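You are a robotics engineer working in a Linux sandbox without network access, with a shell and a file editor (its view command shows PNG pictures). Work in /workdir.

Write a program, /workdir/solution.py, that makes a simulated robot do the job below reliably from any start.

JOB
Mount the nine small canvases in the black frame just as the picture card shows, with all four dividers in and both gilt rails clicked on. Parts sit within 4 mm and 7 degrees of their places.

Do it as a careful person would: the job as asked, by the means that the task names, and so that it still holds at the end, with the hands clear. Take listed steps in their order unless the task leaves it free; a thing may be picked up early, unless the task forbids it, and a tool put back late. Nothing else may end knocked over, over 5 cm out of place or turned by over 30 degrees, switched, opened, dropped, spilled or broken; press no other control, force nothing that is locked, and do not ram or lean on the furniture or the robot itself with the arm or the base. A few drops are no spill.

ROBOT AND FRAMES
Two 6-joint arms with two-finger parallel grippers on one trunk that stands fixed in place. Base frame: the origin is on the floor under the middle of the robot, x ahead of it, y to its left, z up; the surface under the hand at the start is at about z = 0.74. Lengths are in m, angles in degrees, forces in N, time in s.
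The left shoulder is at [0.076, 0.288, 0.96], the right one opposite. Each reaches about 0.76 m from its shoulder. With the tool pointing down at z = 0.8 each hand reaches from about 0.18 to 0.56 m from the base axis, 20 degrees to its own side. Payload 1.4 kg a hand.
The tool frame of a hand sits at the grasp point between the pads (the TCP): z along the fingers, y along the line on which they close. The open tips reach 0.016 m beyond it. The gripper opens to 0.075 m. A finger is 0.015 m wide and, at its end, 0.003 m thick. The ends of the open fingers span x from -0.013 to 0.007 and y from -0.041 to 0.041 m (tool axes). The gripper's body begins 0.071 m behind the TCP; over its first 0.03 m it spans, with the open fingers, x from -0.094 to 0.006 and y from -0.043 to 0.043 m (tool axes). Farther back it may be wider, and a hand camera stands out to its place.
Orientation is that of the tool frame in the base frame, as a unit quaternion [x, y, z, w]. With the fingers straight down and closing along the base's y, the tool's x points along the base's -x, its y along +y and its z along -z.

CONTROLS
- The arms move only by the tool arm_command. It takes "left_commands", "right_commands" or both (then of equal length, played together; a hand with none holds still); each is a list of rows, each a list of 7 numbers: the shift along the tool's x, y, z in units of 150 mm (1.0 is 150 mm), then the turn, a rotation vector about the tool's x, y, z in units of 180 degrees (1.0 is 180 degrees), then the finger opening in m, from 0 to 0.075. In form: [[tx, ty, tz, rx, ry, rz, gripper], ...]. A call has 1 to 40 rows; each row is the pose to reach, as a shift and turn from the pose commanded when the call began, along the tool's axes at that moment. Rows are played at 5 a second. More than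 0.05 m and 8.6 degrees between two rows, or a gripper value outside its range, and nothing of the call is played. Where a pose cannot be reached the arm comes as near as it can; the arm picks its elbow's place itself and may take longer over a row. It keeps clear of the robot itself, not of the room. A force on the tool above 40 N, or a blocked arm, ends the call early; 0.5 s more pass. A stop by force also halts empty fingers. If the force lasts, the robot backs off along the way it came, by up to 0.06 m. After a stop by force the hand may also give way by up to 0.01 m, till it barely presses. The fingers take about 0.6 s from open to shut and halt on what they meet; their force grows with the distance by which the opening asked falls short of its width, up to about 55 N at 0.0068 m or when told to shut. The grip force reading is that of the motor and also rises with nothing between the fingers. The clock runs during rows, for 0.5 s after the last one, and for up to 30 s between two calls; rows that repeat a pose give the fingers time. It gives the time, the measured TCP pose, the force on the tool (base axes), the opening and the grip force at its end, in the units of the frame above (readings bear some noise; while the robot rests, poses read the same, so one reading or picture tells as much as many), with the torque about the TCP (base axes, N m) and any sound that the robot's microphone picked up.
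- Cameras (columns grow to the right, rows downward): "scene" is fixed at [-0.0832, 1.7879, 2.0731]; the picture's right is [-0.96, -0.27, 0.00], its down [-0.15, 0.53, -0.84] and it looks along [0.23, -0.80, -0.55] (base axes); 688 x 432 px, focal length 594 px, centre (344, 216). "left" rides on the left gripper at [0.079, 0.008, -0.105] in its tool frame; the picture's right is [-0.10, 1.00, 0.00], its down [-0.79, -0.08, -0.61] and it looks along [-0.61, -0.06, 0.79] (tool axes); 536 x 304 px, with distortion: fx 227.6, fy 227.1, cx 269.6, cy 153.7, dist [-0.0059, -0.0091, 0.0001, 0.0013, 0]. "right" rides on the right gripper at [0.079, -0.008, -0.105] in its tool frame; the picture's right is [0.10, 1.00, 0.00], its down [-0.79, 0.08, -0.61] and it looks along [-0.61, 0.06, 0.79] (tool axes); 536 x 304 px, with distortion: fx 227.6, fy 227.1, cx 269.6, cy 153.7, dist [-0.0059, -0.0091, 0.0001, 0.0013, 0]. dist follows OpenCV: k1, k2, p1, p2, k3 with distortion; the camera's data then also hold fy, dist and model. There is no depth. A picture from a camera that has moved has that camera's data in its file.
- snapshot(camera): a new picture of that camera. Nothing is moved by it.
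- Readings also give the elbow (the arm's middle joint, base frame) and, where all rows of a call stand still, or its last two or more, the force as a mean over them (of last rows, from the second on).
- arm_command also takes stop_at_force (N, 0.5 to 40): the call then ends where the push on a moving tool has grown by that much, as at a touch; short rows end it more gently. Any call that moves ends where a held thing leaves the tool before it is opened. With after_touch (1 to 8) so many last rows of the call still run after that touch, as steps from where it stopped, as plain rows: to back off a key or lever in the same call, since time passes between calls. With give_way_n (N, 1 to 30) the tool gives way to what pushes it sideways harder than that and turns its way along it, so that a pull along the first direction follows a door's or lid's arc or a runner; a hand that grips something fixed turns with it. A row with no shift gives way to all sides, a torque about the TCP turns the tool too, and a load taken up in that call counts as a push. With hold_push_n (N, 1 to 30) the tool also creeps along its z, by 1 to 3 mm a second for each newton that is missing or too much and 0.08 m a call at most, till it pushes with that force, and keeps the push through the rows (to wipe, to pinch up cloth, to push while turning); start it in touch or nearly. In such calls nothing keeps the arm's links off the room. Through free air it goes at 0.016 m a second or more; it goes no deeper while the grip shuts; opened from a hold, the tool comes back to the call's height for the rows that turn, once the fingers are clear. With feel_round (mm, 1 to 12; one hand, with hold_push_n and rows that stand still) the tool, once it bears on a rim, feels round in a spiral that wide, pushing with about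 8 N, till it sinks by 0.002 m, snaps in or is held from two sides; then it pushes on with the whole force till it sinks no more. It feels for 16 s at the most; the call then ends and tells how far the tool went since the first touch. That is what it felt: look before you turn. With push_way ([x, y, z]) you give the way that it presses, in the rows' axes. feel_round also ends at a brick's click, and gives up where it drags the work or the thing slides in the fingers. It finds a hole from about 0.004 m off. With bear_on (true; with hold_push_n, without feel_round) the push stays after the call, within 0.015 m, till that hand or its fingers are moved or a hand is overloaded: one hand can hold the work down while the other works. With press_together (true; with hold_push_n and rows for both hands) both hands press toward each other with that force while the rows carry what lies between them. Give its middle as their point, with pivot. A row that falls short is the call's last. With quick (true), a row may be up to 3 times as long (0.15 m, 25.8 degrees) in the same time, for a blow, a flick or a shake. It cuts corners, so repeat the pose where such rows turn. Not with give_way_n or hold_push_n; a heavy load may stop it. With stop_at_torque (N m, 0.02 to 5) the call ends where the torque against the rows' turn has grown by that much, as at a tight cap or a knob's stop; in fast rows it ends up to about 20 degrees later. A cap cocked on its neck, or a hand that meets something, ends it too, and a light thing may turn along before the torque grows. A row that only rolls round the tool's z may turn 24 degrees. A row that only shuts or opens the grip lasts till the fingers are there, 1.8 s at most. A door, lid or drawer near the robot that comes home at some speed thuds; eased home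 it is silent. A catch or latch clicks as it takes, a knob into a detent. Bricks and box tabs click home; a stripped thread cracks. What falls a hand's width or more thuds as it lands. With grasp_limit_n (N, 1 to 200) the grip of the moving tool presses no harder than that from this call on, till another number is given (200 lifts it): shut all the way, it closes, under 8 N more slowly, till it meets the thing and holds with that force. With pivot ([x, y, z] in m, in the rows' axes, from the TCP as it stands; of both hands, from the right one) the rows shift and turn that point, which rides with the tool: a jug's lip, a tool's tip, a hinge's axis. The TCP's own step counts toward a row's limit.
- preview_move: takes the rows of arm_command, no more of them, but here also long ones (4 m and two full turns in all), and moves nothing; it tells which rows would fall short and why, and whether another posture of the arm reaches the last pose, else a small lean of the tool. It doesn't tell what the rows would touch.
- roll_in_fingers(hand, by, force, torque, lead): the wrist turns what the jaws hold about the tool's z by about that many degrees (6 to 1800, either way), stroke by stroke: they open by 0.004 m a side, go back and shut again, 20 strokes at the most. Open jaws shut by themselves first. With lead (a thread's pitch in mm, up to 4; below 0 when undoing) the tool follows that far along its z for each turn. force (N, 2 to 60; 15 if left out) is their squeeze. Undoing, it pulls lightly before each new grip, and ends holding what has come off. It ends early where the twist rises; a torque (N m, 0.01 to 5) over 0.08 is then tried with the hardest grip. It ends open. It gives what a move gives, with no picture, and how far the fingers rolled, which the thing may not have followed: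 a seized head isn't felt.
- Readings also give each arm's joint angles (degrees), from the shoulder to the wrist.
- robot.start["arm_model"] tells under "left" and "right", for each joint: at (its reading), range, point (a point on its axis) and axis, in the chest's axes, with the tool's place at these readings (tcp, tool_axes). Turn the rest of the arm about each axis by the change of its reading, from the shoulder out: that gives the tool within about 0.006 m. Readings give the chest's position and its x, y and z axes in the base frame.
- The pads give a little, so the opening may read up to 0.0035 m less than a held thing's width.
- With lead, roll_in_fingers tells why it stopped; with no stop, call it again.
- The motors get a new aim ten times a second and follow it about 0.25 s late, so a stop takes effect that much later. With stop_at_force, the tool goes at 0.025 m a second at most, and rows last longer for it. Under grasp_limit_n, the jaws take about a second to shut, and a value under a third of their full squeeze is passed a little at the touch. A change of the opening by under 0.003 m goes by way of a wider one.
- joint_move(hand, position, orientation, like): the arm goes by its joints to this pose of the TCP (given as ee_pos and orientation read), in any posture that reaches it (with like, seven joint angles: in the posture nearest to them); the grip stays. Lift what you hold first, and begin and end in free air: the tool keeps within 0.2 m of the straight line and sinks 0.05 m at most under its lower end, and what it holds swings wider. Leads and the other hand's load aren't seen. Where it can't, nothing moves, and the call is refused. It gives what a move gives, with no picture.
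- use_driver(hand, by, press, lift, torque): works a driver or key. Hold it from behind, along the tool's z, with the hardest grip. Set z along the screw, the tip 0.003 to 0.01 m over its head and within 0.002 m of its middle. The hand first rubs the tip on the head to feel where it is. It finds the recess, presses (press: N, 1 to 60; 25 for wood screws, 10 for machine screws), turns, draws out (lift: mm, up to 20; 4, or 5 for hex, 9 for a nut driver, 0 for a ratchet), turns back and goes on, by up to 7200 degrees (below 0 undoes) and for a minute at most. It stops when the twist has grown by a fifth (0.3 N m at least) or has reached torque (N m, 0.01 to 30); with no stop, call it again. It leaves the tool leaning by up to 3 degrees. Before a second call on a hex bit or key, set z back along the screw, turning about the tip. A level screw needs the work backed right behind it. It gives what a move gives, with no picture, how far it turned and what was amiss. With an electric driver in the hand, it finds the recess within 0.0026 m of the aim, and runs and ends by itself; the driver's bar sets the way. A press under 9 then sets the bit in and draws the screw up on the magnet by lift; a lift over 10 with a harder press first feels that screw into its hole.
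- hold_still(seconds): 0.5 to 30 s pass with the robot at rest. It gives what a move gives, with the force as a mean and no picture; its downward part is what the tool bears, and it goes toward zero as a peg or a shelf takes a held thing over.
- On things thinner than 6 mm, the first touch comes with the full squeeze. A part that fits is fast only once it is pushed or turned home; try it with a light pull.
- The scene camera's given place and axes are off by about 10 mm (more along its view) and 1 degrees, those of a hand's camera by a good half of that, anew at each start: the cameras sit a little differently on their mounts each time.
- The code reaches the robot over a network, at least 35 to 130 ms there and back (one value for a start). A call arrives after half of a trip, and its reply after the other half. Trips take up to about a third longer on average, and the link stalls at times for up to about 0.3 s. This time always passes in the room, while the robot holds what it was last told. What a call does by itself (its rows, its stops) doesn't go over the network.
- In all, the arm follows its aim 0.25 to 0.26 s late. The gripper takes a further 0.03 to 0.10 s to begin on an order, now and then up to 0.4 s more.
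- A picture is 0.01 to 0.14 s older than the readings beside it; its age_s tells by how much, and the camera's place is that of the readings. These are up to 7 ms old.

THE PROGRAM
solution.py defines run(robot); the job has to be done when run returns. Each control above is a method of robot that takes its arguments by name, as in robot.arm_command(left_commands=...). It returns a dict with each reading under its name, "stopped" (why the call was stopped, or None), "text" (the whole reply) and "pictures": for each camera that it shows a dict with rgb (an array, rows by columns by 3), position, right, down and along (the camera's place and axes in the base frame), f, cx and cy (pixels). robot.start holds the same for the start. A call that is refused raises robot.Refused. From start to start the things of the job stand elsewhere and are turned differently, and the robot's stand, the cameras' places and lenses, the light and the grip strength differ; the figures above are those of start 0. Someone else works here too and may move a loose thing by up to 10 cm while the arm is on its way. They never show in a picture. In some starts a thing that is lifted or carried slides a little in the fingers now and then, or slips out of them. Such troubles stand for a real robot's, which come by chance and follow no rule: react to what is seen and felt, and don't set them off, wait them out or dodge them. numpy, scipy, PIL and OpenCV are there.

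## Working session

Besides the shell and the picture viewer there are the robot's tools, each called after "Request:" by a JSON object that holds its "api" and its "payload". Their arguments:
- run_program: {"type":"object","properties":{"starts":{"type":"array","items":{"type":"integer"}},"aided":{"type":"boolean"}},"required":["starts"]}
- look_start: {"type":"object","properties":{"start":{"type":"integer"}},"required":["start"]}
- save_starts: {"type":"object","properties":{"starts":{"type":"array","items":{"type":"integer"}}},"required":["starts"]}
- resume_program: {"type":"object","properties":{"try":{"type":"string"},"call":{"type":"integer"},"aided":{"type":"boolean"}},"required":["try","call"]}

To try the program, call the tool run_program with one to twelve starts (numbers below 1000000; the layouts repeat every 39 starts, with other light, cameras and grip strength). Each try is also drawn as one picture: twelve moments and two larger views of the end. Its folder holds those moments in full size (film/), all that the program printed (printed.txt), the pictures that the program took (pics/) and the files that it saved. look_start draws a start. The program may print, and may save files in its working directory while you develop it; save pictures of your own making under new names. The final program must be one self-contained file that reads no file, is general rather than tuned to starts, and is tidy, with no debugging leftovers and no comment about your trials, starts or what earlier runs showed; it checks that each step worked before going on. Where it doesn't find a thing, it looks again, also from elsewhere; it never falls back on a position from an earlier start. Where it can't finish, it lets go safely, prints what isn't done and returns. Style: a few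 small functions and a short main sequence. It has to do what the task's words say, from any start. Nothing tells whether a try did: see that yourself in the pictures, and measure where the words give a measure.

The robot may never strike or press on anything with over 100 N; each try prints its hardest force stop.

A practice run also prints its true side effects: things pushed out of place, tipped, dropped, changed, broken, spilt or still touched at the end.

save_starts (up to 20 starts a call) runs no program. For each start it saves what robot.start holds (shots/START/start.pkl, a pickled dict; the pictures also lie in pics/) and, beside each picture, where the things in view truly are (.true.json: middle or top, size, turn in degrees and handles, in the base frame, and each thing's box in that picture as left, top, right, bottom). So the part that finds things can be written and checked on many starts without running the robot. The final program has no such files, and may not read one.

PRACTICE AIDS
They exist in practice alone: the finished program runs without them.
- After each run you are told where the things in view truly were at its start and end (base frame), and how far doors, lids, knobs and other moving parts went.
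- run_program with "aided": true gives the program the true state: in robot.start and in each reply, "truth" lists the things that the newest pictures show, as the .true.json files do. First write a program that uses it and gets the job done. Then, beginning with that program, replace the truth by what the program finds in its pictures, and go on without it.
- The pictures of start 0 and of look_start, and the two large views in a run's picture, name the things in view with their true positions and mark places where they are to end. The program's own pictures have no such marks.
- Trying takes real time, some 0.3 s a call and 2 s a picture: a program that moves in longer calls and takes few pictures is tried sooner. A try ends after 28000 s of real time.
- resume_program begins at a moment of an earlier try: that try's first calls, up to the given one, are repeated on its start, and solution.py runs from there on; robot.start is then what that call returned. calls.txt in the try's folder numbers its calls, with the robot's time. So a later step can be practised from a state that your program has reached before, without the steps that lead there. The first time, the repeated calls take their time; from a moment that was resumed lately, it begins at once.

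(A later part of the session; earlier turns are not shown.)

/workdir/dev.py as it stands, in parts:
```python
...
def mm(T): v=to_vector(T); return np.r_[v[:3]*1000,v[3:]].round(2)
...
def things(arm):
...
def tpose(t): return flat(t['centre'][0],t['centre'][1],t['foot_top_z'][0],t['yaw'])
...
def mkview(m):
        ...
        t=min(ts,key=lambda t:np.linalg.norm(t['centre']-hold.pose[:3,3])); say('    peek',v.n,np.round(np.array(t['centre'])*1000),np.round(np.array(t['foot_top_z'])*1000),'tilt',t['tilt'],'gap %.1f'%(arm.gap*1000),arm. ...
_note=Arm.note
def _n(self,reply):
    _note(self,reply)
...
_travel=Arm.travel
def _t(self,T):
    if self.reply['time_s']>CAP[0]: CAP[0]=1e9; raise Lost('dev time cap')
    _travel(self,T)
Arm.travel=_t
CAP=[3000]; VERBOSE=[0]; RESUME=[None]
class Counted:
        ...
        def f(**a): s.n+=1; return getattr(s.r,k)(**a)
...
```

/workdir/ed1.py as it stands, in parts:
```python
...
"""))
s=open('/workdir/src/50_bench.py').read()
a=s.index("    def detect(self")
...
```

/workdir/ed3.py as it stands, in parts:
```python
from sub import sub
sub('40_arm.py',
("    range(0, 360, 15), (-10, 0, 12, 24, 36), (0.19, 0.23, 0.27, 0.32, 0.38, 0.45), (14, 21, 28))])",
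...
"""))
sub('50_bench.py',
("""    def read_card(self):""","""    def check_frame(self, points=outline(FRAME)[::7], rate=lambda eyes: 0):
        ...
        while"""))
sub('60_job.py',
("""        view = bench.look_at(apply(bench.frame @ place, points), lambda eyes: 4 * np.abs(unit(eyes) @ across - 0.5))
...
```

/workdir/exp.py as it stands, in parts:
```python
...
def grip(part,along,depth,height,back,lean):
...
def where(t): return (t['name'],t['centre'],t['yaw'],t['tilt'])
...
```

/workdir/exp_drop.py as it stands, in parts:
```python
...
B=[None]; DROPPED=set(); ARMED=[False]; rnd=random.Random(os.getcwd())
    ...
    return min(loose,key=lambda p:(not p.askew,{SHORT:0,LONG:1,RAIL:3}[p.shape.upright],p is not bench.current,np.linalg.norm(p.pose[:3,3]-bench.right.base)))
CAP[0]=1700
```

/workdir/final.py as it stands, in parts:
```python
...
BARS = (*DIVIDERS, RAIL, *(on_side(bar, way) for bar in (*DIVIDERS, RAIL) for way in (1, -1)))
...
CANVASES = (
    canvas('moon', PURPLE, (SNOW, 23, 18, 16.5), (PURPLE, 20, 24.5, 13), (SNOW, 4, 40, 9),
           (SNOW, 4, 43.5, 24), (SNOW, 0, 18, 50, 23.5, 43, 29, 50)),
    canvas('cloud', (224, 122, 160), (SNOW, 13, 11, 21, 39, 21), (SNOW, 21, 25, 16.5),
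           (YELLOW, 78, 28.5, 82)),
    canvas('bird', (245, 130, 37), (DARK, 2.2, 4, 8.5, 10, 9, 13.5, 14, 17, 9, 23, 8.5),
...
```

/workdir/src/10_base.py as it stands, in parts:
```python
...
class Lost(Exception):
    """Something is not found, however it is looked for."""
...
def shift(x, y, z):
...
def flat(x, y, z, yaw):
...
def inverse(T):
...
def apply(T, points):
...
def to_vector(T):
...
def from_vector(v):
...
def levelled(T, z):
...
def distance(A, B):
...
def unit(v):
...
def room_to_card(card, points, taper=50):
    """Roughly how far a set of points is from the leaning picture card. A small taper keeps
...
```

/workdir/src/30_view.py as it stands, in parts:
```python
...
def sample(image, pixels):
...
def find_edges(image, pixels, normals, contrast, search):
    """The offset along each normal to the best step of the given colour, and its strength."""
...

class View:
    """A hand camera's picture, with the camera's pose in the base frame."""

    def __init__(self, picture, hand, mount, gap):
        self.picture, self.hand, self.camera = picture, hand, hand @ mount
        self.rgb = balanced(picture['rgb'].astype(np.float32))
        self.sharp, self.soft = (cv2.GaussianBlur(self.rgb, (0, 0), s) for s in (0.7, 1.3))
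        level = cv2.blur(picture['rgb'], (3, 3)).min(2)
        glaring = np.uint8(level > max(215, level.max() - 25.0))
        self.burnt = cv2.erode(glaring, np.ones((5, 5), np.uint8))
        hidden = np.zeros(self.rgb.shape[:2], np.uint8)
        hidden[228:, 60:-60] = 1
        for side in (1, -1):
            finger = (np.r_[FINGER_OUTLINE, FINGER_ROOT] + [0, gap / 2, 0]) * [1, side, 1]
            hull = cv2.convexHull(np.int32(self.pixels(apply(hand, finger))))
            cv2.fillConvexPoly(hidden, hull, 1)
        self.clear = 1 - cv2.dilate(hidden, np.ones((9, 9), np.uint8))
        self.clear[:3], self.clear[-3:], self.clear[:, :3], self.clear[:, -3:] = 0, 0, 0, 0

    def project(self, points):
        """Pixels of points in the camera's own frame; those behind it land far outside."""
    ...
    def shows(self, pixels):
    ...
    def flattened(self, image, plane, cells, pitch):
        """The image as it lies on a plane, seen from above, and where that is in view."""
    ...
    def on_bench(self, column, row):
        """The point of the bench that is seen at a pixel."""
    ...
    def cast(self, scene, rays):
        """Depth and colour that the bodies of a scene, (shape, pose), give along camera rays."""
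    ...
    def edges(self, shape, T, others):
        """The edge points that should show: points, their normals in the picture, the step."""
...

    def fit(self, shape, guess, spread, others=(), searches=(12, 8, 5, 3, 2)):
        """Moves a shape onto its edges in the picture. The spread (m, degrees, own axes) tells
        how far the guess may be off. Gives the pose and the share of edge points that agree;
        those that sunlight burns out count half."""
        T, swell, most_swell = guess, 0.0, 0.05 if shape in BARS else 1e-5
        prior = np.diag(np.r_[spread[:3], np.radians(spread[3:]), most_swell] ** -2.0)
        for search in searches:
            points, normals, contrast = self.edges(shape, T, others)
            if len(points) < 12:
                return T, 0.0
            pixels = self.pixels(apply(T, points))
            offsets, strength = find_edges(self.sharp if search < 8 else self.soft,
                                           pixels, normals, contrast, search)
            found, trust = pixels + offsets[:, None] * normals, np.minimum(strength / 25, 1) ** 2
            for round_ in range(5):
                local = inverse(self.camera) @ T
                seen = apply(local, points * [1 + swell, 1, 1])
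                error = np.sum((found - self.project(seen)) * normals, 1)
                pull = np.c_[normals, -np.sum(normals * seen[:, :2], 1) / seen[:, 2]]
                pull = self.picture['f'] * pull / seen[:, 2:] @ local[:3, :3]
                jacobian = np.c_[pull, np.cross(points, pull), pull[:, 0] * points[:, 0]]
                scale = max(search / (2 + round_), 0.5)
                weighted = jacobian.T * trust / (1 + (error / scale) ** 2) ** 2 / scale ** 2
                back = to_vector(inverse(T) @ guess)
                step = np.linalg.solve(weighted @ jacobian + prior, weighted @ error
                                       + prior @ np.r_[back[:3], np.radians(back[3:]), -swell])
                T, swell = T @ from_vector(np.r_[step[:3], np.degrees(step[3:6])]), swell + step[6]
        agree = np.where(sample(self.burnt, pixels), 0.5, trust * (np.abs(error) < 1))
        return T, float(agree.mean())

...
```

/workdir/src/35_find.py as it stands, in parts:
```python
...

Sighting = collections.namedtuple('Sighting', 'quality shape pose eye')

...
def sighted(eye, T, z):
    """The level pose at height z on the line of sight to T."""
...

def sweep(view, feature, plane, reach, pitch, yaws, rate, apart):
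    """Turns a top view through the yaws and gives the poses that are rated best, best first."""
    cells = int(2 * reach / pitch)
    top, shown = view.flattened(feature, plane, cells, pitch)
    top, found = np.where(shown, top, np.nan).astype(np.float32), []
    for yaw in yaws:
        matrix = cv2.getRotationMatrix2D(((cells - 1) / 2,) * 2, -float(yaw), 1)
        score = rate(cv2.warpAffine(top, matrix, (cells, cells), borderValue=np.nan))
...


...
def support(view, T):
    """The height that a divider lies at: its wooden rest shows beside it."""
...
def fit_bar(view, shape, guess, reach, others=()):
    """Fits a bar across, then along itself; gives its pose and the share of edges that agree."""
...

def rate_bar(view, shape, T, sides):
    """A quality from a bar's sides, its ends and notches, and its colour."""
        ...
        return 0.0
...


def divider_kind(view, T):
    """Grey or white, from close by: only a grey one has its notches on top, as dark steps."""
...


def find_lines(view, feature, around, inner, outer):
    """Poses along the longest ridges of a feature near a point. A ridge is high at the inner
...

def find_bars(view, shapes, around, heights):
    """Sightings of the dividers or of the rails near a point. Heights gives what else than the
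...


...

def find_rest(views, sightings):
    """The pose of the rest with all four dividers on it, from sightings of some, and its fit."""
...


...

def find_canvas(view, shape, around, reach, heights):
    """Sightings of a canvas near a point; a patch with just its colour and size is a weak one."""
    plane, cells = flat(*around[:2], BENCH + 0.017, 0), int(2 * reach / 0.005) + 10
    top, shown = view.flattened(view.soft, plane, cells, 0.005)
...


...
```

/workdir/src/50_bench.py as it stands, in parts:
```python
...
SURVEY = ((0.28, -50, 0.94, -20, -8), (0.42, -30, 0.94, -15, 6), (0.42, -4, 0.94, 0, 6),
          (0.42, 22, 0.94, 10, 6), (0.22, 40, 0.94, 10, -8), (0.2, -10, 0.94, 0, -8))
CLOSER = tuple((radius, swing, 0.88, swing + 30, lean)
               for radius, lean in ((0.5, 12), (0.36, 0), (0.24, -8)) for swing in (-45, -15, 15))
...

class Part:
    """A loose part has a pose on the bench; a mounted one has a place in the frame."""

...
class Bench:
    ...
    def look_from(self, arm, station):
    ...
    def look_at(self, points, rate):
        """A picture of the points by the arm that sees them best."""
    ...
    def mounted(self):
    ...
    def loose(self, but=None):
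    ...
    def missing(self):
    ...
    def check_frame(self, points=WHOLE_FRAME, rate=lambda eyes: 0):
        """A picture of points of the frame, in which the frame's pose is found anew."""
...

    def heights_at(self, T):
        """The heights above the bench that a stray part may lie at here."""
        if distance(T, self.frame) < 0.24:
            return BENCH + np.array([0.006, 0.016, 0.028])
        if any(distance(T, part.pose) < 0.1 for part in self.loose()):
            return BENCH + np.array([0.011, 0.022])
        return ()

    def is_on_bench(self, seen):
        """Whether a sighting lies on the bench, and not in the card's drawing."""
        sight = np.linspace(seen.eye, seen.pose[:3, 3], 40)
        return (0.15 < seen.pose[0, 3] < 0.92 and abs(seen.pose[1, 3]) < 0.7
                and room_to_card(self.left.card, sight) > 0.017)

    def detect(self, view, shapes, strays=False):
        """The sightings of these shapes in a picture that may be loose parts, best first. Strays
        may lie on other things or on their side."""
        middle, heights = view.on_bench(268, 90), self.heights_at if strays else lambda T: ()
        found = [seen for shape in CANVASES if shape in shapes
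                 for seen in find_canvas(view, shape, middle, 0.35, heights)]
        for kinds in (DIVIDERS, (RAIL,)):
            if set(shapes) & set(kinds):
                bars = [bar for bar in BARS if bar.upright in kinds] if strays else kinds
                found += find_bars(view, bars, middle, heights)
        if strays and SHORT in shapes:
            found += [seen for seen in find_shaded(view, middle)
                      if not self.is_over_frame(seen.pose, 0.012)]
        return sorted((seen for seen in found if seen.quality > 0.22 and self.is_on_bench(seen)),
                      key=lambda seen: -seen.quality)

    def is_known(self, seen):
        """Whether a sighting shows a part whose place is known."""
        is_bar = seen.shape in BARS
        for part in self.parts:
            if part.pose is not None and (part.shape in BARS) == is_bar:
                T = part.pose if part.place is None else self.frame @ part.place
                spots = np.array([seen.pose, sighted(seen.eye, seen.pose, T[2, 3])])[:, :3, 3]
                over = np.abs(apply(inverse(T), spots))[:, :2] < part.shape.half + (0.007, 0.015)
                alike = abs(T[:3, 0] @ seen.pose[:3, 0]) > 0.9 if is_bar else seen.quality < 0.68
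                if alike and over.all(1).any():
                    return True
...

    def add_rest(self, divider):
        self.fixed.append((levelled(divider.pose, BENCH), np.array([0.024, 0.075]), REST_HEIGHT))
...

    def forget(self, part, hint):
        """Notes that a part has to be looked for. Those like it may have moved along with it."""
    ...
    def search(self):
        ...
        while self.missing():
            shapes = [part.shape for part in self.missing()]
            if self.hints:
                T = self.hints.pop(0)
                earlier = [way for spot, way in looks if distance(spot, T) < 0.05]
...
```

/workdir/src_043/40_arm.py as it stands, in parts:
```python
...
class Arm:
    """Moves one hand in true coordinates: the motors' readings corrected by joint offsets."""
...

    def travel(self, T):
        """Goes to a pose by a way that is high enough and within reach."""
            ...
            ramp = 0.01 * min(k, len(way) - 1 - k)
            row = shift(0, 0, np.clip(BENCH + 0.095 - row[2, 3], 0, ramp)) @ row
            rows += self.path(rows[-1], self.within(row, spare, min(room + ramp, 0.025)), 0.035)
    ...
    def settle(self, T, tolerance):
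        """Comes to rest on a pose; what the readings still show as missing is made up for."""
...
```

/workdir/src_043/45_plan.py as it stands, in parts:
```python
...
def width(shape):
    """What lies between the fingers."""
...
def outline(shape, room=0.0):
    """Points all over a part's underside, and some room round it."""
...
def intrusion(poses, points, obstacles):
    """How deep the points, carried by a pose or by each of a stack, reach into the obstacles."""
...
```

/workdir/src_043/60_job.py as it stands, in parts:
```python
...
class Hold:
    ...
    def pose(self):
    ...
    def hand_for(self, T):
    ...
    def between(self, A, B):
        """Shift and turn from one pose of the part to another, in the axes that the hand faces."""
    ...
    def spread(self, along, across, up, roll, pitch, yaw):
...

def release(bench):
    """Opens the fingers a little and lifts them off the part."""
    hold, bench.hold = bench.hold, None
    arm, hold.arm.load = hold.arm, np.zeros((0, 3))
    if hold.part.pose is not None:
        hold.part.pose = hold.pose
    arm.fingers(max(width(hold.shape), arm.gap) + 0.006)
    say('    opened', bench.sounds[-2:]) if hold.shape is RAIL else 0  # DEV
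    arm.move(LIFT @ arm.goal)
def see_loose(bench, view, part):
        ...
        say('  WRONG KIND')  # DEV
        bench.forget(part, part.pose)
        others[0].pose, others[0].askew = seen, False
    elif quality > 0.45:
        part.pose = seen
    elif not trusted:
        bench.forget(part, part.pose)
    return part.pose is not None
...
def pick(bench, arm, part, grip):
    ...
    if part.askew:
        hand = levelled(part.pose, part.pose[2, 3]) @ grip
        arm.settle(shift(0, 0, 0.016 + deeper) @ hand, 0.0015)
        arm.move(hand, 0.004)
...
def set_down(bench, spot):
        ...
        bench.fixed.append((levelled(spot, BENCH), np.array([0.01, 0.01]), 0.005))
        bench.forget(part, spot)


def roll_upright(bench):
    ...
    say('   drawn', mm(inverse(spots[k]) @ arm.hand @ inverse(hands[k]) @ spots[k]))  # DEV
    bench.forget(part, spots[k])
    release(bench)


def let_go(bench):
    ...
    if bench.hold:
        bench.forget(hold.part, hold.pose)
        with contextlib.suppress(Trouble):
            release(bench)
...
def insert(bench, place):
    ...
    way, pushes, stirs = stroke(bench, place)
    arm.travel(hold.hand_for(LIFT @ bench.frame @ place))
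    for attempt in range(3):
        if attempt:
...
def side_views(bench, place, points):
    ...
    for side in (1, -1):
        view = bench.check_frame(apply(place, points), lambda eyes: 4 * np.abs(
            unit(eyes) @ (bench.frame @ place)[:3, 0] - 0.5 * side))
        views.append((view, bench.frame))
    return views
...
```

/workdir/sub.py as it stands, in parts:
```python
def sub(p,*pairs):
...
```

```bash
cd /workdir && cp -r src src_044 && python3 - <<'E'
from sub import sub
s=open('src/30_view.py').read()
head=s[:s.index('class View:')]; body=s[s.index('class View:'):s.index('    def fit(self, shape, guess')]
views='''class Views:
    """Pictures of the same things. A shape is fitted to all of them at once."""

    def __init__(self, *views):
        self.views = views

    def fit(self, shape, guess, spread, others=(), searches=(12, 8, 5, 3, 2)):
        """Moves a shape onto its edges in the pictures. The spread (m, degrees, own axes) tells
        how far the guess may be off. Gives the pose and the share of edge points that agree;
        those that sunlight burns out count half."""
        T, swell, most_swell = guess, 0.0, 0.05 if shape in BARS else 1e-5
        prior = np.diag(np.r_[spread[:3], np.radians(spread[3:]), most_swell] ** -2.0)
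        for search in searches:
            matches = [view.matches(shape, T, others, search) for view in self.views]
            if not all(matches):
                return T, 0.0
            for round_ in range(5):
                error, jacobian, trust, burnt = map(np.concatenate, zip(*(
                    view.misses(T, swell, *match) for view, match in zip(self.views, matches))))
                scale = max(search / (2 + round_), 0.5)
                weighted = jacobian.T * trust / (1 + (error / scale) ** 2) ** 2 / scale ** 2
                back = to_vector(inverse(T) @ guess)
                step = np.linalg.solve(weighted @ jacobian + prior, weighted @ error
                                       + prior @ np.r_[back[:3], np.radians(back[3:]), -swell])
                T, swell = T @ from_vector(np.r_[step[:3], np.degrees(step[3:6])]), swell + step[6]
        return T, float(np.where(burnt, 0.5, trust * (np.abs(error) < 1)).mean())

    def seek(self, shape, guess, spread, others, nudges, enough):
        """Fits a shape from a guess and, where that is not good enough, from nudged guesses."""
        fits = [self.fit(shape, guess, spread, others)]
        if fits[0][1] < enough:
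            fits += [self.fit(shape, guess @ nudge, spread, others) for nudge in nudges]
        best = max(fits, key=lambda fit: fit[1])
        return best if best[1] > fits[0][1] + 0.15 else fits[0]

    def slide(self, shape, T, reach, play, others=()):
        """Slides a bar along itself to where its ends and notches show best; gives how well."""
        offsets = np.arange(-reach, reach + 1e-6, 0.0007)
        scores = [score for view in self.views for score in view.steps(shape, T, offsets, others)]
        scores = np.array(scores or [0 * offsets])
        nearby = cv2.dilate(scores, np.ones((1, 2 * int(play / 0.0007) + 1)))
        total = (0.9 * nearby + 0.1 * scores).mean(0)
        best = np.argmax(total - 0.05 * (offsets / reach) ** 2)
        return T @ shift(0, offsets[best], 0), total[best]


'''
body=body.replace('class View:','class View(Views):').replace('''        self.picture, self.hand, self.camera = picture''','''        super().__init__(self)
        self.picture, self.hand, self.camera = picture''')
tail='''    def matches(self, shape, T, others, search):
        """A shape's edge points and their normals, where they are found and how surely, and
        whether sunlight burns them out; None if too few should show."""
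        points, normals, contrast = self.edges(shape, T, others)
        if len(points) < 12:
            return None
        pixels = self.pixels(apply(T, points))
        offsets, strength = find_edges(self.sharp if search < 8 else self.soft,
                                       pixels, normals, contrast, search)
        return (points, normals, pixels + offsets[:, None] * normals,
                np.minimum(strength / 25, 1) ** 2, sample(self.burnt, pixels).ravel())

    def misses(self, T, swell, points, normals, found, *weights):
        """How far edge points are from their matches, and how that changes with pose and width."""
        local = inverse(self.camera) @ T
        seen = apply(local, points * [1 + swell, 1, 1])
        error = np.sum((found - self.project(seen)) * normals, 1)
        pull = np.c_[normals, -np.sum(normals * seen[:, :2], 1) / seen[:, 2]]
        pull = self.picture['f'] * pull / seen[:, 2:] @ local[:3, :3]
        return error, np.c_[pull, np.cross(points, pull), pull[:, 0] * points[:, 0]], *weights

    def steps(self, shape, T, offsets, others):
        """For each end and notch of a bar, how well it shows at each offset along the bar."""
        marks = shape.points[(shape.tangents[:, 0] == 1) & (np.abs(shape.points[:, 0]) < 0.0045)
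                             & (shape.points[:, 2] > 0.004)].round(5)
        scene, local = [(shape, T), *others], inverse(self.camera) @ T
        for mark in np.unique(marks[:, 1:], axis=0):
            line = marks[(marks[:, 1:] == mark).all(1)]
            middle, along = apply(local, line.mean(0)), local[:3, 1] * 0.0004
            depth, colour = self.cast(scene, np.array([middle, middle - along, middle + along]))
            if depth[0] < 0.997 or np.linalg.norm(colour[2] - colour[1]) < 20:
                continue
            pixels = self.pixels(apply(T, line + offsets[:, None, None] * [0, 1, 0]))
            across = unit(pixels[-1] - pixels[0])
            before, after = (sample(self.sharp, pixels + s * across) for s in (-1, 1))
            step = (after - before) @ unit(colour[2] - colour[1]) / ((after + before).mean(2) + 40)
            yield np.where(self.shows(pixels).all(1), np.tanh(np.median(step, 1) / 0.2), 0.15)
'''
open('src/30_view.py','w').write(head+views+body+tail)

s=open('src/35_find.py').read()
a=s.index('def rate_bar'); b=s.index('def divider_kind')
s=s[:a]+'''def bar_colour(view, shape, T, others):
    """The share of a bar's top that shows in its colour; 0 where much of it has another one."""
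    top = apply(T, np.linspace((0, -0.094, shape.height), (0, 0.094, shape.height), 30))
    colours, shown = sample(view.sharp, view.pixels(top)), view.shows(view.pixels(top))
    if others:
        shown &= view.cast(others, apply(inverse(view.camera), top))[0] > 1.012
    tinted = colours @ [0.5, 0.5, -1] > 0.17 * colours.max(1)
    golden = tinted & (np.abs(colours[:, 1] / (colours[:, 0] + 1) - 0.88) < 0.2)
    right = shown & (golden if shape.upright is RAIL else ~tinted)
    if shape.upright is LONG:
        around, in_view = view.flattened(view.soft.min(2), T, 24, 0.01)
        right &= colours.min(1) > min(1.2 * np.percentile(around[in_view | ~in_view.any()], 60),
                                      0.9 * around.max())
    return right.mean() * (right.sum() >= max(15, 0.85 * shown.sum()))


def rate_bar(views, shape, T, sides, others=()):
    """A quality from a bar's sides, its ends and notches, and its colour."""
    ends = views.slide(shape, T, 0.003, 0.0015, others)[1]
    colour = np.mean([bar_colour(view, shape, T, others) for view in views.views])
    return sides * (0.5 + 0.5 * colour) * min(0.6 + 0.6 * ends, 1) * (colour > 0 and ends >= 0.33)


'''+s[b:]
a=s.index('def find_bars'); b=s.index('def find_rest')
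s=s[:a]+'''def bar_lines(view, shape, around):
    """Poses along the golden or the bright stripes in a picture, where a bar's top may be."""
    if shape is RAIL:
        gold = view.sharp @ np.float32([-1.5, 3, -1.5]) / (view.sharp.mean(2) + 30)
        return find_lines(view, gold, around, 1, 10)
    return find_lines(view, np.log(view.sharp.min(2) + 15), around, 1, 6)


def shade_lines(view, around):
    """Poses beyond the dark lines in a picture: on the grey bench, only the shaded side of a
    grey divider stands out."""
    return [T @ shift(-0.009 * np.sign(apply(inverse(T), view.camera[:3, 3])[0]), 0, 0)
            for T in find_lines(view, -np.log(view.sharp.max(2) + 15), around, 0, 6)]


def find_bars(view, shapes, around):
    """Sightings of the dividers or of the rails that lie on the bench or the rest."""
    found, eye = [], view.camera[:3, 3]
    for T in bar_lines(view, shapes[0], around):
        z = BENCH if RAIL in shapes else support(view, T)
        for shape in shapes:
            guess = sighted(eye, T, z + shape.height) @ shift(0, 0, -shape.height)
            seen, sides = fit_bar(view, shape, guess, 0.06)
            weight = 1.15 if z > BENCH else 1
            found.append(Sighting(weight * rate_bar(view, shape, seen, sides), shape, seen, eye))
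    return found


def find_stray_bars(pair, bar, around, others):
    """Sightings of a bar that may lie anyhow, from two pictures that also tell its height."""
    found, tried = [], []
    for view in pair.views:
        eye = view.camera[:3, 3]
        lines = bar_lines(view, bar, around) + (shade_lines(view, around) if bar is SHORT else [])
        for line, z in itertools.product(lines, (0.002, 0.016, 0.028)):
            guess = sighted(eye, line, BENCH + z + bar.height) @ shift(0, 0, -bar.height)
            T, sides = pair.fit(bar, guess, (0.01, 0.001, 0.008, 4, 0.3, 4), others, (10, 7, 5, 3))
            if sides < 0.3 or any(np.abs(T - other)[:3, 3].max() < 0.004 for other in tried):
                continue
            tried.append(T)
            for shape in (shape for shape in BARS if shape.upright is bar):
                seen = pair.slide(shape, T @ shift(0, 0, bar.height - shape.height), 0.08, 0.003,
                                  others)[0]
                seen, sides = pair.fit(shape, seen, (0.004, 0.003, 0.004, 2, 3, 1), others,
                                       (5, 4, 3, 2))
                found.append(Sighting(rate_bar(pair, shape, seen, sides, others), shape, seen, eye))
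    return found


'''+s[b:]
open('src/35_find.py','w').write(s)
E
cat > t57.py <<'E'
exec(open('dev.py').read())
import sys
say=lambda *a:0
# pairs of existing views after drops
for d in sorted(glob.glob('runs/044_*')):
    V=views(d); log=open(d+'/log.txt').read()
    for name,n in re.findall(r'DROP (\w+ \w+) .*\n\s+peek (\d+)',log):
        n=int(n); print(d,name,n,[m['tag'][:6]+m['arm'][0] for m in V[n+1:n+5]])
E
python3 t57.py | head -30
```

```text
runs/044_start1 grey divider 44 ['locatel', 'locatel', 'locatel', 'locatel']
runs/044_start1 grey divider 124 ['locater', 'locater', 'locater', 'locater']
runs/044_start14 grey divider 43 ['locatel', 'locatel', 'locatel', 'pick gl']
runs/044_start14 grey divider 69 ['locatel', 'locatel', 'pick gl', 'locatel']
runs/044_start14 white divider 96 ['locatel', 'locatel', 'pick wr', 'pick wr']
runs/044_start14 white divider 116 ['locatel', 'locatel', 'pick wl', 'pick wl']
runs/044_start14 gilt rail 134 ['locatel', 'locatel', 'locatel', 'pick gl']
runs/044_start14 gilt rail 165 ['locater', 'locater', 'pick gl', 'locatel']
runs/044_start20 grey divider 55 ['locatel', 'locatel', 'pick gl', 'locatel']
runs/044_start20 grey divider 79 ['locatel', 'locatel', 'pick gl', 'pick gl']
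runs/044_start20 white divider 97 ['locatel', 'locatel', 'pick wl', 'pick wl']
runs/044_start20 white divider 112 ['locatel', 'locatel', 'locatel', 'pick wl']
runs/044_start24 grey divider 41 ['locatel', 'locatel', 'locatel', 'locatel']
runs/044_start27 grey divider 83 ['locatel', 'locatel', 'locatel', 'locatel']
runs/044_start27 grey divider 114 ['locatel', 'locatel', 'locatel', 'locatel']
runs/044_start31 grey divider 48 ['locatel', 'locatel', 'locatel', 'locatel']
runs/044_start31 grey divider 68 ['locatel', 'locatel', 'locatel', 'locatel']
runs/044_start31 white divider 100 ['locatel', 'locatel', 'locatel', 'pick wl']
runs/044_start31 white divider 119 ['locatel', 'locatel', 'pick wr', 'pick wr']
runs/044_start5 grey divider 39 ['locatel', 'locatel', 'locatel', 'locatel']
runs/044_start9 grey divider 61 ['locatel', 'locatel', 'locatel', 'locatel']
runs/044_start9 grey divider 81 ['locatel', 'locatel', 'locatel', 'locatel']
runs/044_start9 white divider 135 ['locatel', 'locatel', 'pick tl', 'locatel']
runs/044_start9 white divider 160 ['locatel', 'locatel', 'locatel', 'locatel']
runs/044_start9 gilt rail 181 ['locatel', 'locatel', 'locatel', 'locatel']
runs/044_start9 gilt rail 201 ['locatel', 'locatel', 'pick gl', 'pick gl']
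```

```bash
cd /workdir && python3 - <<'E'
from sub import sub
s=open('src/50_bench.py').read()
a=s.index('    def heights_at'); b=s.index('    def add_rest')
s=s[:a]+'''    def heights_at(self, T):
        """The heights above the bench that a stray canvas may lie at here."""
        if distance(T, self.frame) < 0.24:
            return BENCH + np.array([0.006, 0.016, 0.028])
        if any(distance(T, part.pose) < 0.1 for part in self.loose()):
            return BENCH + np.array([0.011, 0.022])
        return ()

    def is_on_bench(self, seen):
        """Whether a sighting lies on the bench, and not in it or in the card's drawing."""
        x, y, z = seen.pose[:3, 3]
        sight = np.linspace(seen.eye, (x, y, z), 40)
        return (0.15 < x < 0.92 and abs(y) < 0.7 and -0.006 < z - BENCH < 0.04
                and room_to_card(self.left.card, sight) > 0.017)

    def likely(self, found):
        """The sightings that may be loose parts, best first."""
        return sorted((seen for seen in found if seen.quality > 0.22 and self.is_on_bench(seen)),
                      key=lambda seen: -seen.quality)

    def detect(self, view, shapes, heights=lambda T: ()):
        """The sightings of these shapes in a picture."""
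        middle = view.on_bench(268, 90)
        found = [seen for shape in CANVASES if shape in shapes
                 for seen in find_canvas(view, shape, middle, heights)]
        for kinds in (DIVIDERS, (RAIL,)):
            if set(shapes) & set(kinds):
                found += find_bars(view, kinds, middle)
        return self.likely(found)

    def is_known(self, seen):
        """Whether a sighting shows a part whose place is known."""
        is_bar = seen.shape in BARS
        for part in self.parts:
            if part.pose is not None and (part.shape in BARS) == is_bar:
                T = part.pose if part.place is None else self.frame @ part.place
                spots = np.array([seen.pose, sighted(seen.eye, seen.pose, T[2, 3])])[:, :3, 3]
                off = np.abs(apply(inverse(T), spots))
                over = (off[:, :2] < part.shape.half + (0.007, 0.015)).all(1).any()
                if seen.measured and part.shape is not seen.shape:
                    over = (off[0] < (0.009, 0.12, 0.006)).all()
                if over and (abs(T[:3, 0] @ seen.pose[:3, 0]) > 0.9 if is_bar
                             else seen.quality < 0.68):
                    return True
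        return False

    def adopt(self, found, doubt=0.0):
        """Gives the missing parts the poses of their sure sightings; returns the unsure ones."""
        for seen in found:
            part = next((part for part in self.missing() if part.shape is seen.shape.upright), None)
            least = 0.55 if seen.shape in BARS else 0.68
            if part and seen.quality > least - doubt and not self.is_known(seen):
                beside = [(self.frame, FRAME.half, 1)]
                beside += [(other.pose, other.shape.half, 1) for other in self.loose()]
                height = seen.pose[2, 3] - BENCH
                on_rest = part.shape in DIVIDERS and abs(height - REST_HEIGHT) < 0.005
                part.askew = (intrusion(seen.pose, outline(part.shape), beside) > 0
                              or (height > 0.005 and not on_rest) or abs(seen.pose[2, 1]) > 0.04)
                part.shape, part.pose, part.just_found = seen.shape, seen.pose, doubt > 0
                if on_rest and not part.askew:
                    self.add_rest(part)
                say('  found', part.shape.name, mm(part.pose), '%.2f' % seen.quality, 'askew' * bool(part.askew))  # DEV
        return self.unknown(found)

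    def unknown(self, found):
        """The poses of those sightings that may be missing parts."""
        wanted = [part.shape for part in self.missing()]
        return [seen.pose for seen in found
                if seen.shape.upright in wanted and not self.is_known(seen)]

'''+s[b:]
a=s.index('    def forget(')
s=s[:a]+'''    def forget(self, part):
        """Notes that a part has to be looked for, first where it was last."""
        self.hints.append(part.pose)
        part.shape, part.pose = part.shape.upright, None

    def forget_like(self, part):
        """Forgets a part and those like it, which may have moved with it or been taken for it."""
        kinds = DIVIDERS if part.shape.upright in DIVIDERS else (part.shape.upright,)
        for other in (part, *self.loose(part)):
            if other.pose is not None and other.shape.upright in kinds:
                self.forget(other)

    def look_round(self, T):
        """Looks for the missing parts round a pose from either side; gives what is still unsure."""
        square = np.array([(x, y, 0) for x in (-1, 1) for y in (-1, 1)])
        size = (0.06, 0.11, 0) if any(part.shape in BARS for part in self.missing()) else 0.07
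        points = apply(levelled(T, BENCH + 0.01), np.r_[size * square, 0.03 * square])
        views, unsure = [], []
        for side in (1, -1):
            if self.missing():
                views.append(self.look_at(points, from_side(T, side)))
                canvases = [part.shape for part in self.missing() if part.shape in CANVASES]
                unsure += self.adopt(self.detect(views[-1], canvases, self.heights_at), 0.14)
        snap(self, T, views)  # DEV
        others = [(self.body, self.frame)] + [(part.shape, part.pose) for part in self.loose()
                                              if distance(part.pose, T) < 0.2]
        bars = [seen for bar in BARS if bar in [part.shape for part in self.missing()]
                for seen in find_stray_bars(Views(*views), bar, T[:3, 3], others)]
        return unsure + self.adopt(self.likely(bars), 0.05)

    def locate(self):
        """Finds the missing parts. If one does not turn up, another may have been taken for it."""
        if not self.search():
            self.forget_like(self.missing()[0])
            if not self.search():
                raise Lost(f'a {self.missing()[0].shape.name} is not found')

    def search(self):
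        """Looks for the missing parts near the hints, then all over; tells whether all show."""
        TAG[0] = 'locate'  # DEV
        arms, looked = self.arms[::-1], []
        if any(part.shape in BARS for part in self.missing()):
            arms = self.arms
            self.check_frame()
        stations = [(arm, station) for tour in (SURVEY, CLOSER) for arm in arms for station in tour]
        while self.missing():
            if self.hints:
                T = self.hints.pop(0)
                if all(distance(T, spot) > 0.035 or abs(T[:3, 0] @ spot[:3, 0]) < 0.8
                       for spot in looked):
                    looked.append(T)
                    self.hints += self.look_round(T)[:1]
            elif stations:
                view = self.look_from(*stations.pop(0))
                shapes = [part.shape for part in self.missing()]
                found = self.detect(view, shapes, self.heights_at)
                if SHORT in shapes:
                    found += self.likely(find_bars(view, (SHORT,), view.on_bench(268, 90), True))
                self.hints = self.unknown(found)[:2]
            else:
                return False
        self.hints = []
        return True
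'''
s=s.replace('''class Part:''','''def from_side(T, side):
    """Rates the places of a camera by how well they look at a pose from one of its sides."""
    return lambda eyes: 4 * np.abs(unit(eyes) @ T[:3, 0] - 0.5 * side)


class Part:''')
open('src/50_bench.py','w').write(s)
sub('50_bench.py',('''                if SHORT in shapes:
                    found += self.likely(find_bars(view, (SHORT,), view.on_bench(268, 90), True))
                self.hints = self.unknown(found)[:2]''','''                self.hints = self.unknown(found)[:2]'''),
('''                shapes = [part.shape for part in self.missing()]
                found = self.detect(view, shapes, self.heights_at)
''','''                found = self.detect(view, [part.shape for part in self.missing()], self.heights_at)
'''))
sub('35_find.py',("Sighting = collections.namedtuple('Sighting', 'quality shape pose eye')","Sighting = collections.namedtuple('Sighting', 'quality shape pose eye measured', defaults=[False])"),
('found.append(Sighting(rate_bar(pair, shape, seen, sides, others), shape, seen, eye))','''quality = rate_bar(pair, shape, seen, sides, others) - 0.05 * abs(shape.tipped)
                found.append(Sighting(quality, shape, seen, eye, measured=True))'''),
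('def find_canvas(view, shape, around, reach, heights):','def find_canvas(view, shape, around, heights):'),
("flat(*around[:2], BENCH + 0.017, 0), int(2 * reach / 0.005) + 10","flat(*around[:2], BENCH + 0.017, 0), 150"))
sub('60_job.py',("        bench.forget(part, part.pose)\n        others[0]","        bench.forget_like(part)\n        others[0]"),
("    elif not trusted:\n        bench.forget(part, part.pose)","    elif not trusted:\n        bench.forget_like(part)"),
("        bench.forget(part, spot)\n","        bench.forget(part)\n"),
("    bench.forget(part, spots[k])\n    release(bench)\n","    release(bench)\n    bench.forget(part)\n"),
('''        bench.forget(hold.part, hold.pose)
''','''        hold.part.pose = hold.pose
        bench.forget(hold.part)
'''),
('''        view = bench.check_frame(apply(place, points), lambda eyes: 4 * np.abs(
            unit(eyes) @ (bench.frame @ place)[:3, 0] - 0.5 * side))
''','''        view = bench.check_frame(apply(place, points), from_side(bench.frame @ place, side))
'''),
('''        hand = levelled(part.pose, part.pose[2, 3]) @ grip
        arm.settle(shift(0, 0, 0.016''','''        hand = levelled(part.pose, (part.pose @ grip)[2, 3] - grip[2, 3]) @ grip
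        arm.settle(shift(0, 0, 0.016'''),
('''    arm.travel(hold.hand_for(LIFT @ bench.frame @ place))
    for attempt''','''    arm.travel(hold.hand_for(LIFT @ bench.frame @ place), 0.07 if hold.shape in BARS else 0.095)
    for attempt'''))
sub('40_arm.py',('def travel(self, T):','def travel(self, T, height=0.095):'),('BENCH + 0.095 - row','BENCH + height - row'))
d=open('dev.py').read()
d=d.replace('''def _t(self,T):''','''def _t(self,T,*a):''').replace('    _travel(self,T)\n','    _travel(self,T,*a)\n')
d=d.replace("_note=Arm.note\n","""def snap(bench,T,vs):
    if len(vs)==2 and any(p.shape in BARS for p in bench.missing()):
        nm=lambda s:s.name+str(s.tipped or '')
        with open('pairs.pkl','ab') as f: pickle.dump(dict(T=T,n=[v.n for v in vs],frame=bench.frame,card=bench.left.card,parts=[(nm(p.shape),p.pose,p.place) for p in bench.parts]),f)
_note=Arm.note
""",1)
open('dev.py','w').write(d)
E
cat > t58.py <<'E'
exec(open('dev.py').read())
import sys
say=lambda *a:0
NM={'grey divider':('short divider',SHORT),'white divider':('long divider',LONG),'gilt rail':('gilt rail',RAIL)}
for d in sorted(glob.glob('runs/044_*')):
    V=views(d); log=open(d+'/log.txt').read()
    for name,n,c in re.findall(r'DROP (\w+ \w+) .*\n\s+peek (\d+) \[(.*?)\]',log):
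        n=int(n); c=np.array(c.split(),float)/1000; tn,bar=NM[name]
        t=min((t for t in V[n]['truth'] if t['name']==tn),key=lambda t:np.linalg.norm(t['centre']-c))
        X=flat(0,0,0,t['yaw'])[:3,0]; cand=[]
        for m in V[n+1:n+40]:
            tt=[u for u in m['truth'] or [] if u['name']==tn and np.linalg.norm(u['centre']-c)<.002]
            if tt and m['tag']=='locate' and m['arm']==V[n+1]['arm']:
                v=mkview(m); e=v.camera[:3,3]-c; line=apply(flat(*c,t['yaw']),np.linspace((0,-.1,0),(0,.1,0),20))
                if v.shows(v.pixels(line)).mean()>.8 and np.linalg.norm(e)<.36: cand.append((unit(e)@X,v))
            if len(cand)>6: break
        if len(cand)<2: continue
        cand.sort(key=lambda x:x[0]); base=cand[-1][0]-cand[0][0]
        if base<.3: continue
        F=tpose([u for u in V[n]['truth'] if 'frame' in u['name']][0]); F=cand[0][1].fit(FRAME,F,(.005,.005,.004,1,1,1))[0]
        t0=time.time(); f=find_stray_bars(Views(cand[0][1],cand[-1][1]),bar,c,[(FRAME,F)]); f.sort(key=lambda s:-s.quality)
        print(d[5:],name,'base %.2f'%base,'true',(c*1000).round(),'tilt',t['tilt'],'%.1fs'%(time.time()-t0))
        for s in [s for s in f if s.pose[2,3]>BENCH-.006][:4]: print('      %.2f'%s.quality,s.shape.tipped,(apply(inverse(s.pose),c)*1000-[0,0,500*s.shape.height]).round(),mm(s.pose).round(),'slope %.1f'%np.degrees(s.pose[2,1]))
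E
python3 t58.py
```

```text
044_start1 grey divider base 0.31 true [433.  40. 767.] tilt 0 3.8s
      0.75 0 [-2.  2.  1.] [435.  42. 762.   1.  -1.  91.] slope -0.1
      0.75 0 [-2.  2.  1.] [435.  42. 762.   1.  -1.  91.] slope -0.1
      0.75 0 [-2.  2.  1.] [435.  42. 762.   1.  -1.  91.] slope -0.1
      0.75 0 [-2.  2.  1.] [435.  42. 762.   1.  -1.  91.] slope -0.1
044_start1 grey divider base 0.89 true [ 404. -136.  766.] tilt 3 7.0s
      0.91 0 [-48.  -7.  18.] [397. -87. 744.   1.  -2.  90.] slope -0.1
      0.91 0 [-48.  -7.  18.] [397. -87. 744.   1.  -2.  90.] slope -0.1
      0.87 0 [-1. -0.  1.] [ 404. -134.  760.   -2.   -4.   90.] slope -3.4
      0.87 0 [-1. -0.  1.] [ 404. -134.  760.   -2.   -4.   90.] slope -3.4
044_start14 grey divider base 0.37 true [524. 108. 757.] tilt 0 13.0s
      0.92 0 [-1.  1.  4.] [525. 109. 748.  -0.   0.  90.] slope -0.0
      0.92 0 [-1.  1.  4.] [525. 109. 748.  -0.   0.  90.] slope -0.0
      0.84 0 [-112.    6.    3.] [529. 220. 749.  -0.  -0.  90.] slope -0.1
      0.84 0 [-112.    6.    3.] [529. 220. 749.  -0.  -0.  90.] slope -0.1
044_start14 gilt rail base 0.92 true [ 433. -112.  763.] tilt 0 2.9s
      0.79 0 [-2. -3.  1.] [ 429. -110.  755.    4.   -2.  107.] slope 0.3
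      0.78 0 [-2. -3.  1.] [ 429. -110.  755.    4.   -2.  107.] slope 0.3
      0.71 1 [-2. -3.  3.] [ 429. -110.  752.    3.   -2.  107.] slope 0.3
      0.71 -1 [-2. -3.  3.] [ 429. -110.  752.    3.   -2.  107.] slope 0.3
044_start24 grey divider base 1.16 true [456. 146. 745.] tilt 180 12.2s
      0.60 0 [-175.    9.   -6.] [473. 321. 748.   0.  -1.  87.] slope -0.6
      0.60 0 [-175.    9.   -5.] [473. 321. 749.   0.  -1.  87.] slope -0.4
      0.45 -1 [-176.   63.  -22.] [533. 317. 745.   3.   7.  86.] slope 6.1
      0.43 0 [ -0. -77.   3.] [379. 146. 737.  -0.  -0.  91.] slope -0.2
044_start27 grey divider base 0.49 true [441.   6. 763.] tilt 90 10.7s
      0.71 -1 [-6.  4. -0.] [445.  12. 756.  -2.   2.  87.] slope -0.3
      0.71 -1 [-6.  4. -0.] [445.  12. 756.  -2.   2.  87.] slope -0.3
      0.71 -1 [-6.  4. -0.] [445.  12. 756.  -2.   2.  87.] slope -0.3
      0.71 -1 [-6.  4. -0.] [445.  12. 756.  -2.   2.  87.] slope -0.3
044_start31 grey divider base 0.41 true [443.  60. 759.] tilt 4 3.5s
      0.75 0 [-2. -3.  2.] [441.  62. 751.  -5.  -1.  87.] slope -4.2
      0.75 0 [-2. -3.  2.] [441.  62. 751.  -5.  -1.  87.] slope -4.2
      0.75 0 [-2. -3.  2.] [441.  62. 751.  -6.  -1.  87.] slope -4.2
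      0.64 0 [ 13. -60.  10.] [383.  45. 744.  -0.   1.  92.] slope 0.3
044_start5 grey divider base 0.52 true [414. 139. 757.] tilt 0 5.3s
      0.45 0 [ 3.  1. 10.] [415. 137. 742.   3.  -2.  97.] slope 0.6
      0.45 0 [-102.   -2.  -15.] [396. 239. 766.   3.   4. 100.] slope 4.5
      0.44 0 [-107.    1.   -9.] [401. 246. 758.   0.   3.  98.] slope 1.9
      0.32 1 [-105.    1.    2.] [397. 243. 760.   9.  -0.  99.] slope 4.8
```

```bash
cd /workdir && python3 - <<'E'
from sub import sub
sub('35_find.py',('''            if sides < 0.3 or any(np.abs(T - other)[:3, 3].max() < 0.004 for other in tried):
                continue
''','''            if sides < 0.3 or any(coincide(T, other, 0.003, 0.003) for other in tried):
                continue
'''),('''def sweep(view''','''def coincide(A, B, across, up):
    """Whether two bars lie along the same line."""
    return A[:3, 0] @ B[:3, 0] > 0.9 or A[:3, 0] @ B[:3, 0] < -0.9


def sweep(view'''))
sub('35_find.py',('''    return A[:3, 0] @ B[:3, 0] > 0.9 or A[:3, 0] @ B[:3, 0] < -0.9
''','''    between = np.abs(inverse(A) @ B)
    return between[0, 0] > 0.98 and (between[:3, 3] < (across, 0.12, up)).all()
'''))
sub('50_bench.py',('''        is_bar = seen.shape in BARS
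        for part in self.parts:
            if part.pose is not None and (part.shape in BARS) == is_bar:
                T = part.pose if part.place is None else self.frame @ part.place
                spots = np.array([seen.pose, sighted(seen.eye, seen.pose, T[2, 3])])[:, :3, 3]
                off = np.abs(apply(inverse(T), spots))
                over = (off[:, :2] < part.shape.half + (0.007, 0.015)).all(1).any()
                if seen.measured and part.shape is not seen.shape:
                    over = (off[0] < (0.009, 0.12, 0.006)).all()
                if over and (abs(T[:3, 0] @ seen.pose[:3, 0]) > 0.9 if is_bar
                             else seen.quality < 0.68):
                    return True
        return False
''','''        for part in self.loose() + self.mounted():
            T = part.pose if part.place is None else self.frame @ part.place
            spots = seen.pose, sighted(seen.eye, seen.pose, T[2, 3])
            if seen.shape in CANVASES:
                same = (part.shape in CANVASES and seen.quality < 0.68
                        and min(distance(T, spot) for spot in spots) < 0.038)
            elif seen.measured:
                same = coincide(T, seen.pose, 0.0095, 0.007)
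            else:
                same = any(coincide(T, spot, part.shape.half[0] + 0.007, 1) for spot in spots)
            if same and (part.shape in BARS) == (seen.shape in BARS):
                return True
        return False
'''))
sub('50_bench.py',('''                same = (part.shape in CANVASES and seen.quality < 0.68
                        and min(distance(T, spot) for spot in spots) < 0.038)
''','''                same = seen.quality < 0.68 and min(distance(T, spot) for spot in spots) < 0.038
'''))
E
python3 t58.py | grep base; cat t41.py | head -30; sed -i 's/CAP\[0\]=1700/CAP[0]=1500/' exp_drop.py; cp exp_drop.py solution.py; python3 build.py; python3 lint.py | tail
```

```text
044_start1 grey divider base 0.31 true [433.  40. 767.] tilt 0 3.0s
044_start1 grey divider base 0.89 true [ 404. -136.  766.] tilt 3 5.8s
044_start14 grey divider base 0.37 true [524. 108. 757.] tilt 0 10.3s
044_start14 gilt rail base 0.92 true [ 433. -112.  763.] tilt 0 2.5s
044_start24 grey divider base 1.16 true [456. 146. 745.] tilt 180 9.6s
044_start27 grey divider base 0.49 true [441.   6. 763.] tilt 90 7.8s
044_start31 grey divider base 0.41 true [443.  60. 759.] tilt 4 3.1s
044_start5 grey divider base 0.52 true [414. 139. 757.] tilt 0 3.9s
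# offline survey replay with rest template
exec(open('dev.py').read())
import sys
say=lambda *a:0
def fake(d,V):
    b=Bench.__new__(Bench); b.parts=[Part(s) for s in (*DIVIDERS,*DIVIDERS, *CANVASES, RAIL, RAIL)]
    card=find_card([mkview(m) for m in V if m['tag']=='card']); b.card=card; b.left=type('A',(),dict(card=card))
    b.frame=flat(5,5,BENCH,0); b.fixed=[(card @ shift(0.056, 0.018, 0), np.array([0.21, 0.098]), 0.265)]
    return b
NM={SHORT:'short divider',LONG:'long divider'}
for d in sorted(sum([glob.glob('runs/'+a) for a in sys.argv[1:]],[])):
    V=views(d); b=fake(d,V); S=[m for m in V if m['tag']=='survey']; t0=time.process_time()
    VS=[(m,mkview(m)) for m in S]
    found=sorted((s for m,v in VS for s in b.detect(v,BARS if m['arm']=='left' else CANVASES)),key=lambda s:-s.quality)
    ts=[t for m in S for t in m['truth'] or []]
    def err(s,T):
        c=[t for t in ts if t['name']==NM.get(s,s.name)]
        return min([np.linalg.norm(t['centre'][:2]-T[:2,3]) for t in c]+[9])*1000
    out=[]
    rest,q=find_rest([v for m,v in VS if m['arm']=='left'],found)
    if q>0.5:
        for part,(_,place) in zip(b.parts,ON_REST): part.pose=rest@place
    left=b.adopt(found)
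    for p in b.parts:
        out.append('%.0f%s'%(err(p.shape,p.pose),'/%.0f'%(p.pose[2,3]*1000) if p.shape in DIVIDERS else '')+'A'*bool(p.askew) if p.pose is not None else 'MISS '+p.shape.name+str([('%.2f/%.0f'%(s.quality,err(s.shape,s.pose))) for s in left if s.shape is p.shape][:4]))
    g=find_glare([v for m,v in VS])
    print(d,'rest %.2f'%q,'glare',g.n-1,'%.0fs'%(time.process_time()-t0),' '.join(out),flush=True)
2155 lines; longest 100 over 100: 0
unused local way slide_frame
unused local rim stroke
unused local pivot stroke
unused local seat jog
unused local give insert
unused local yaws open_places
unused local taken open_places
long insert 28
unused def run
unused global run
```

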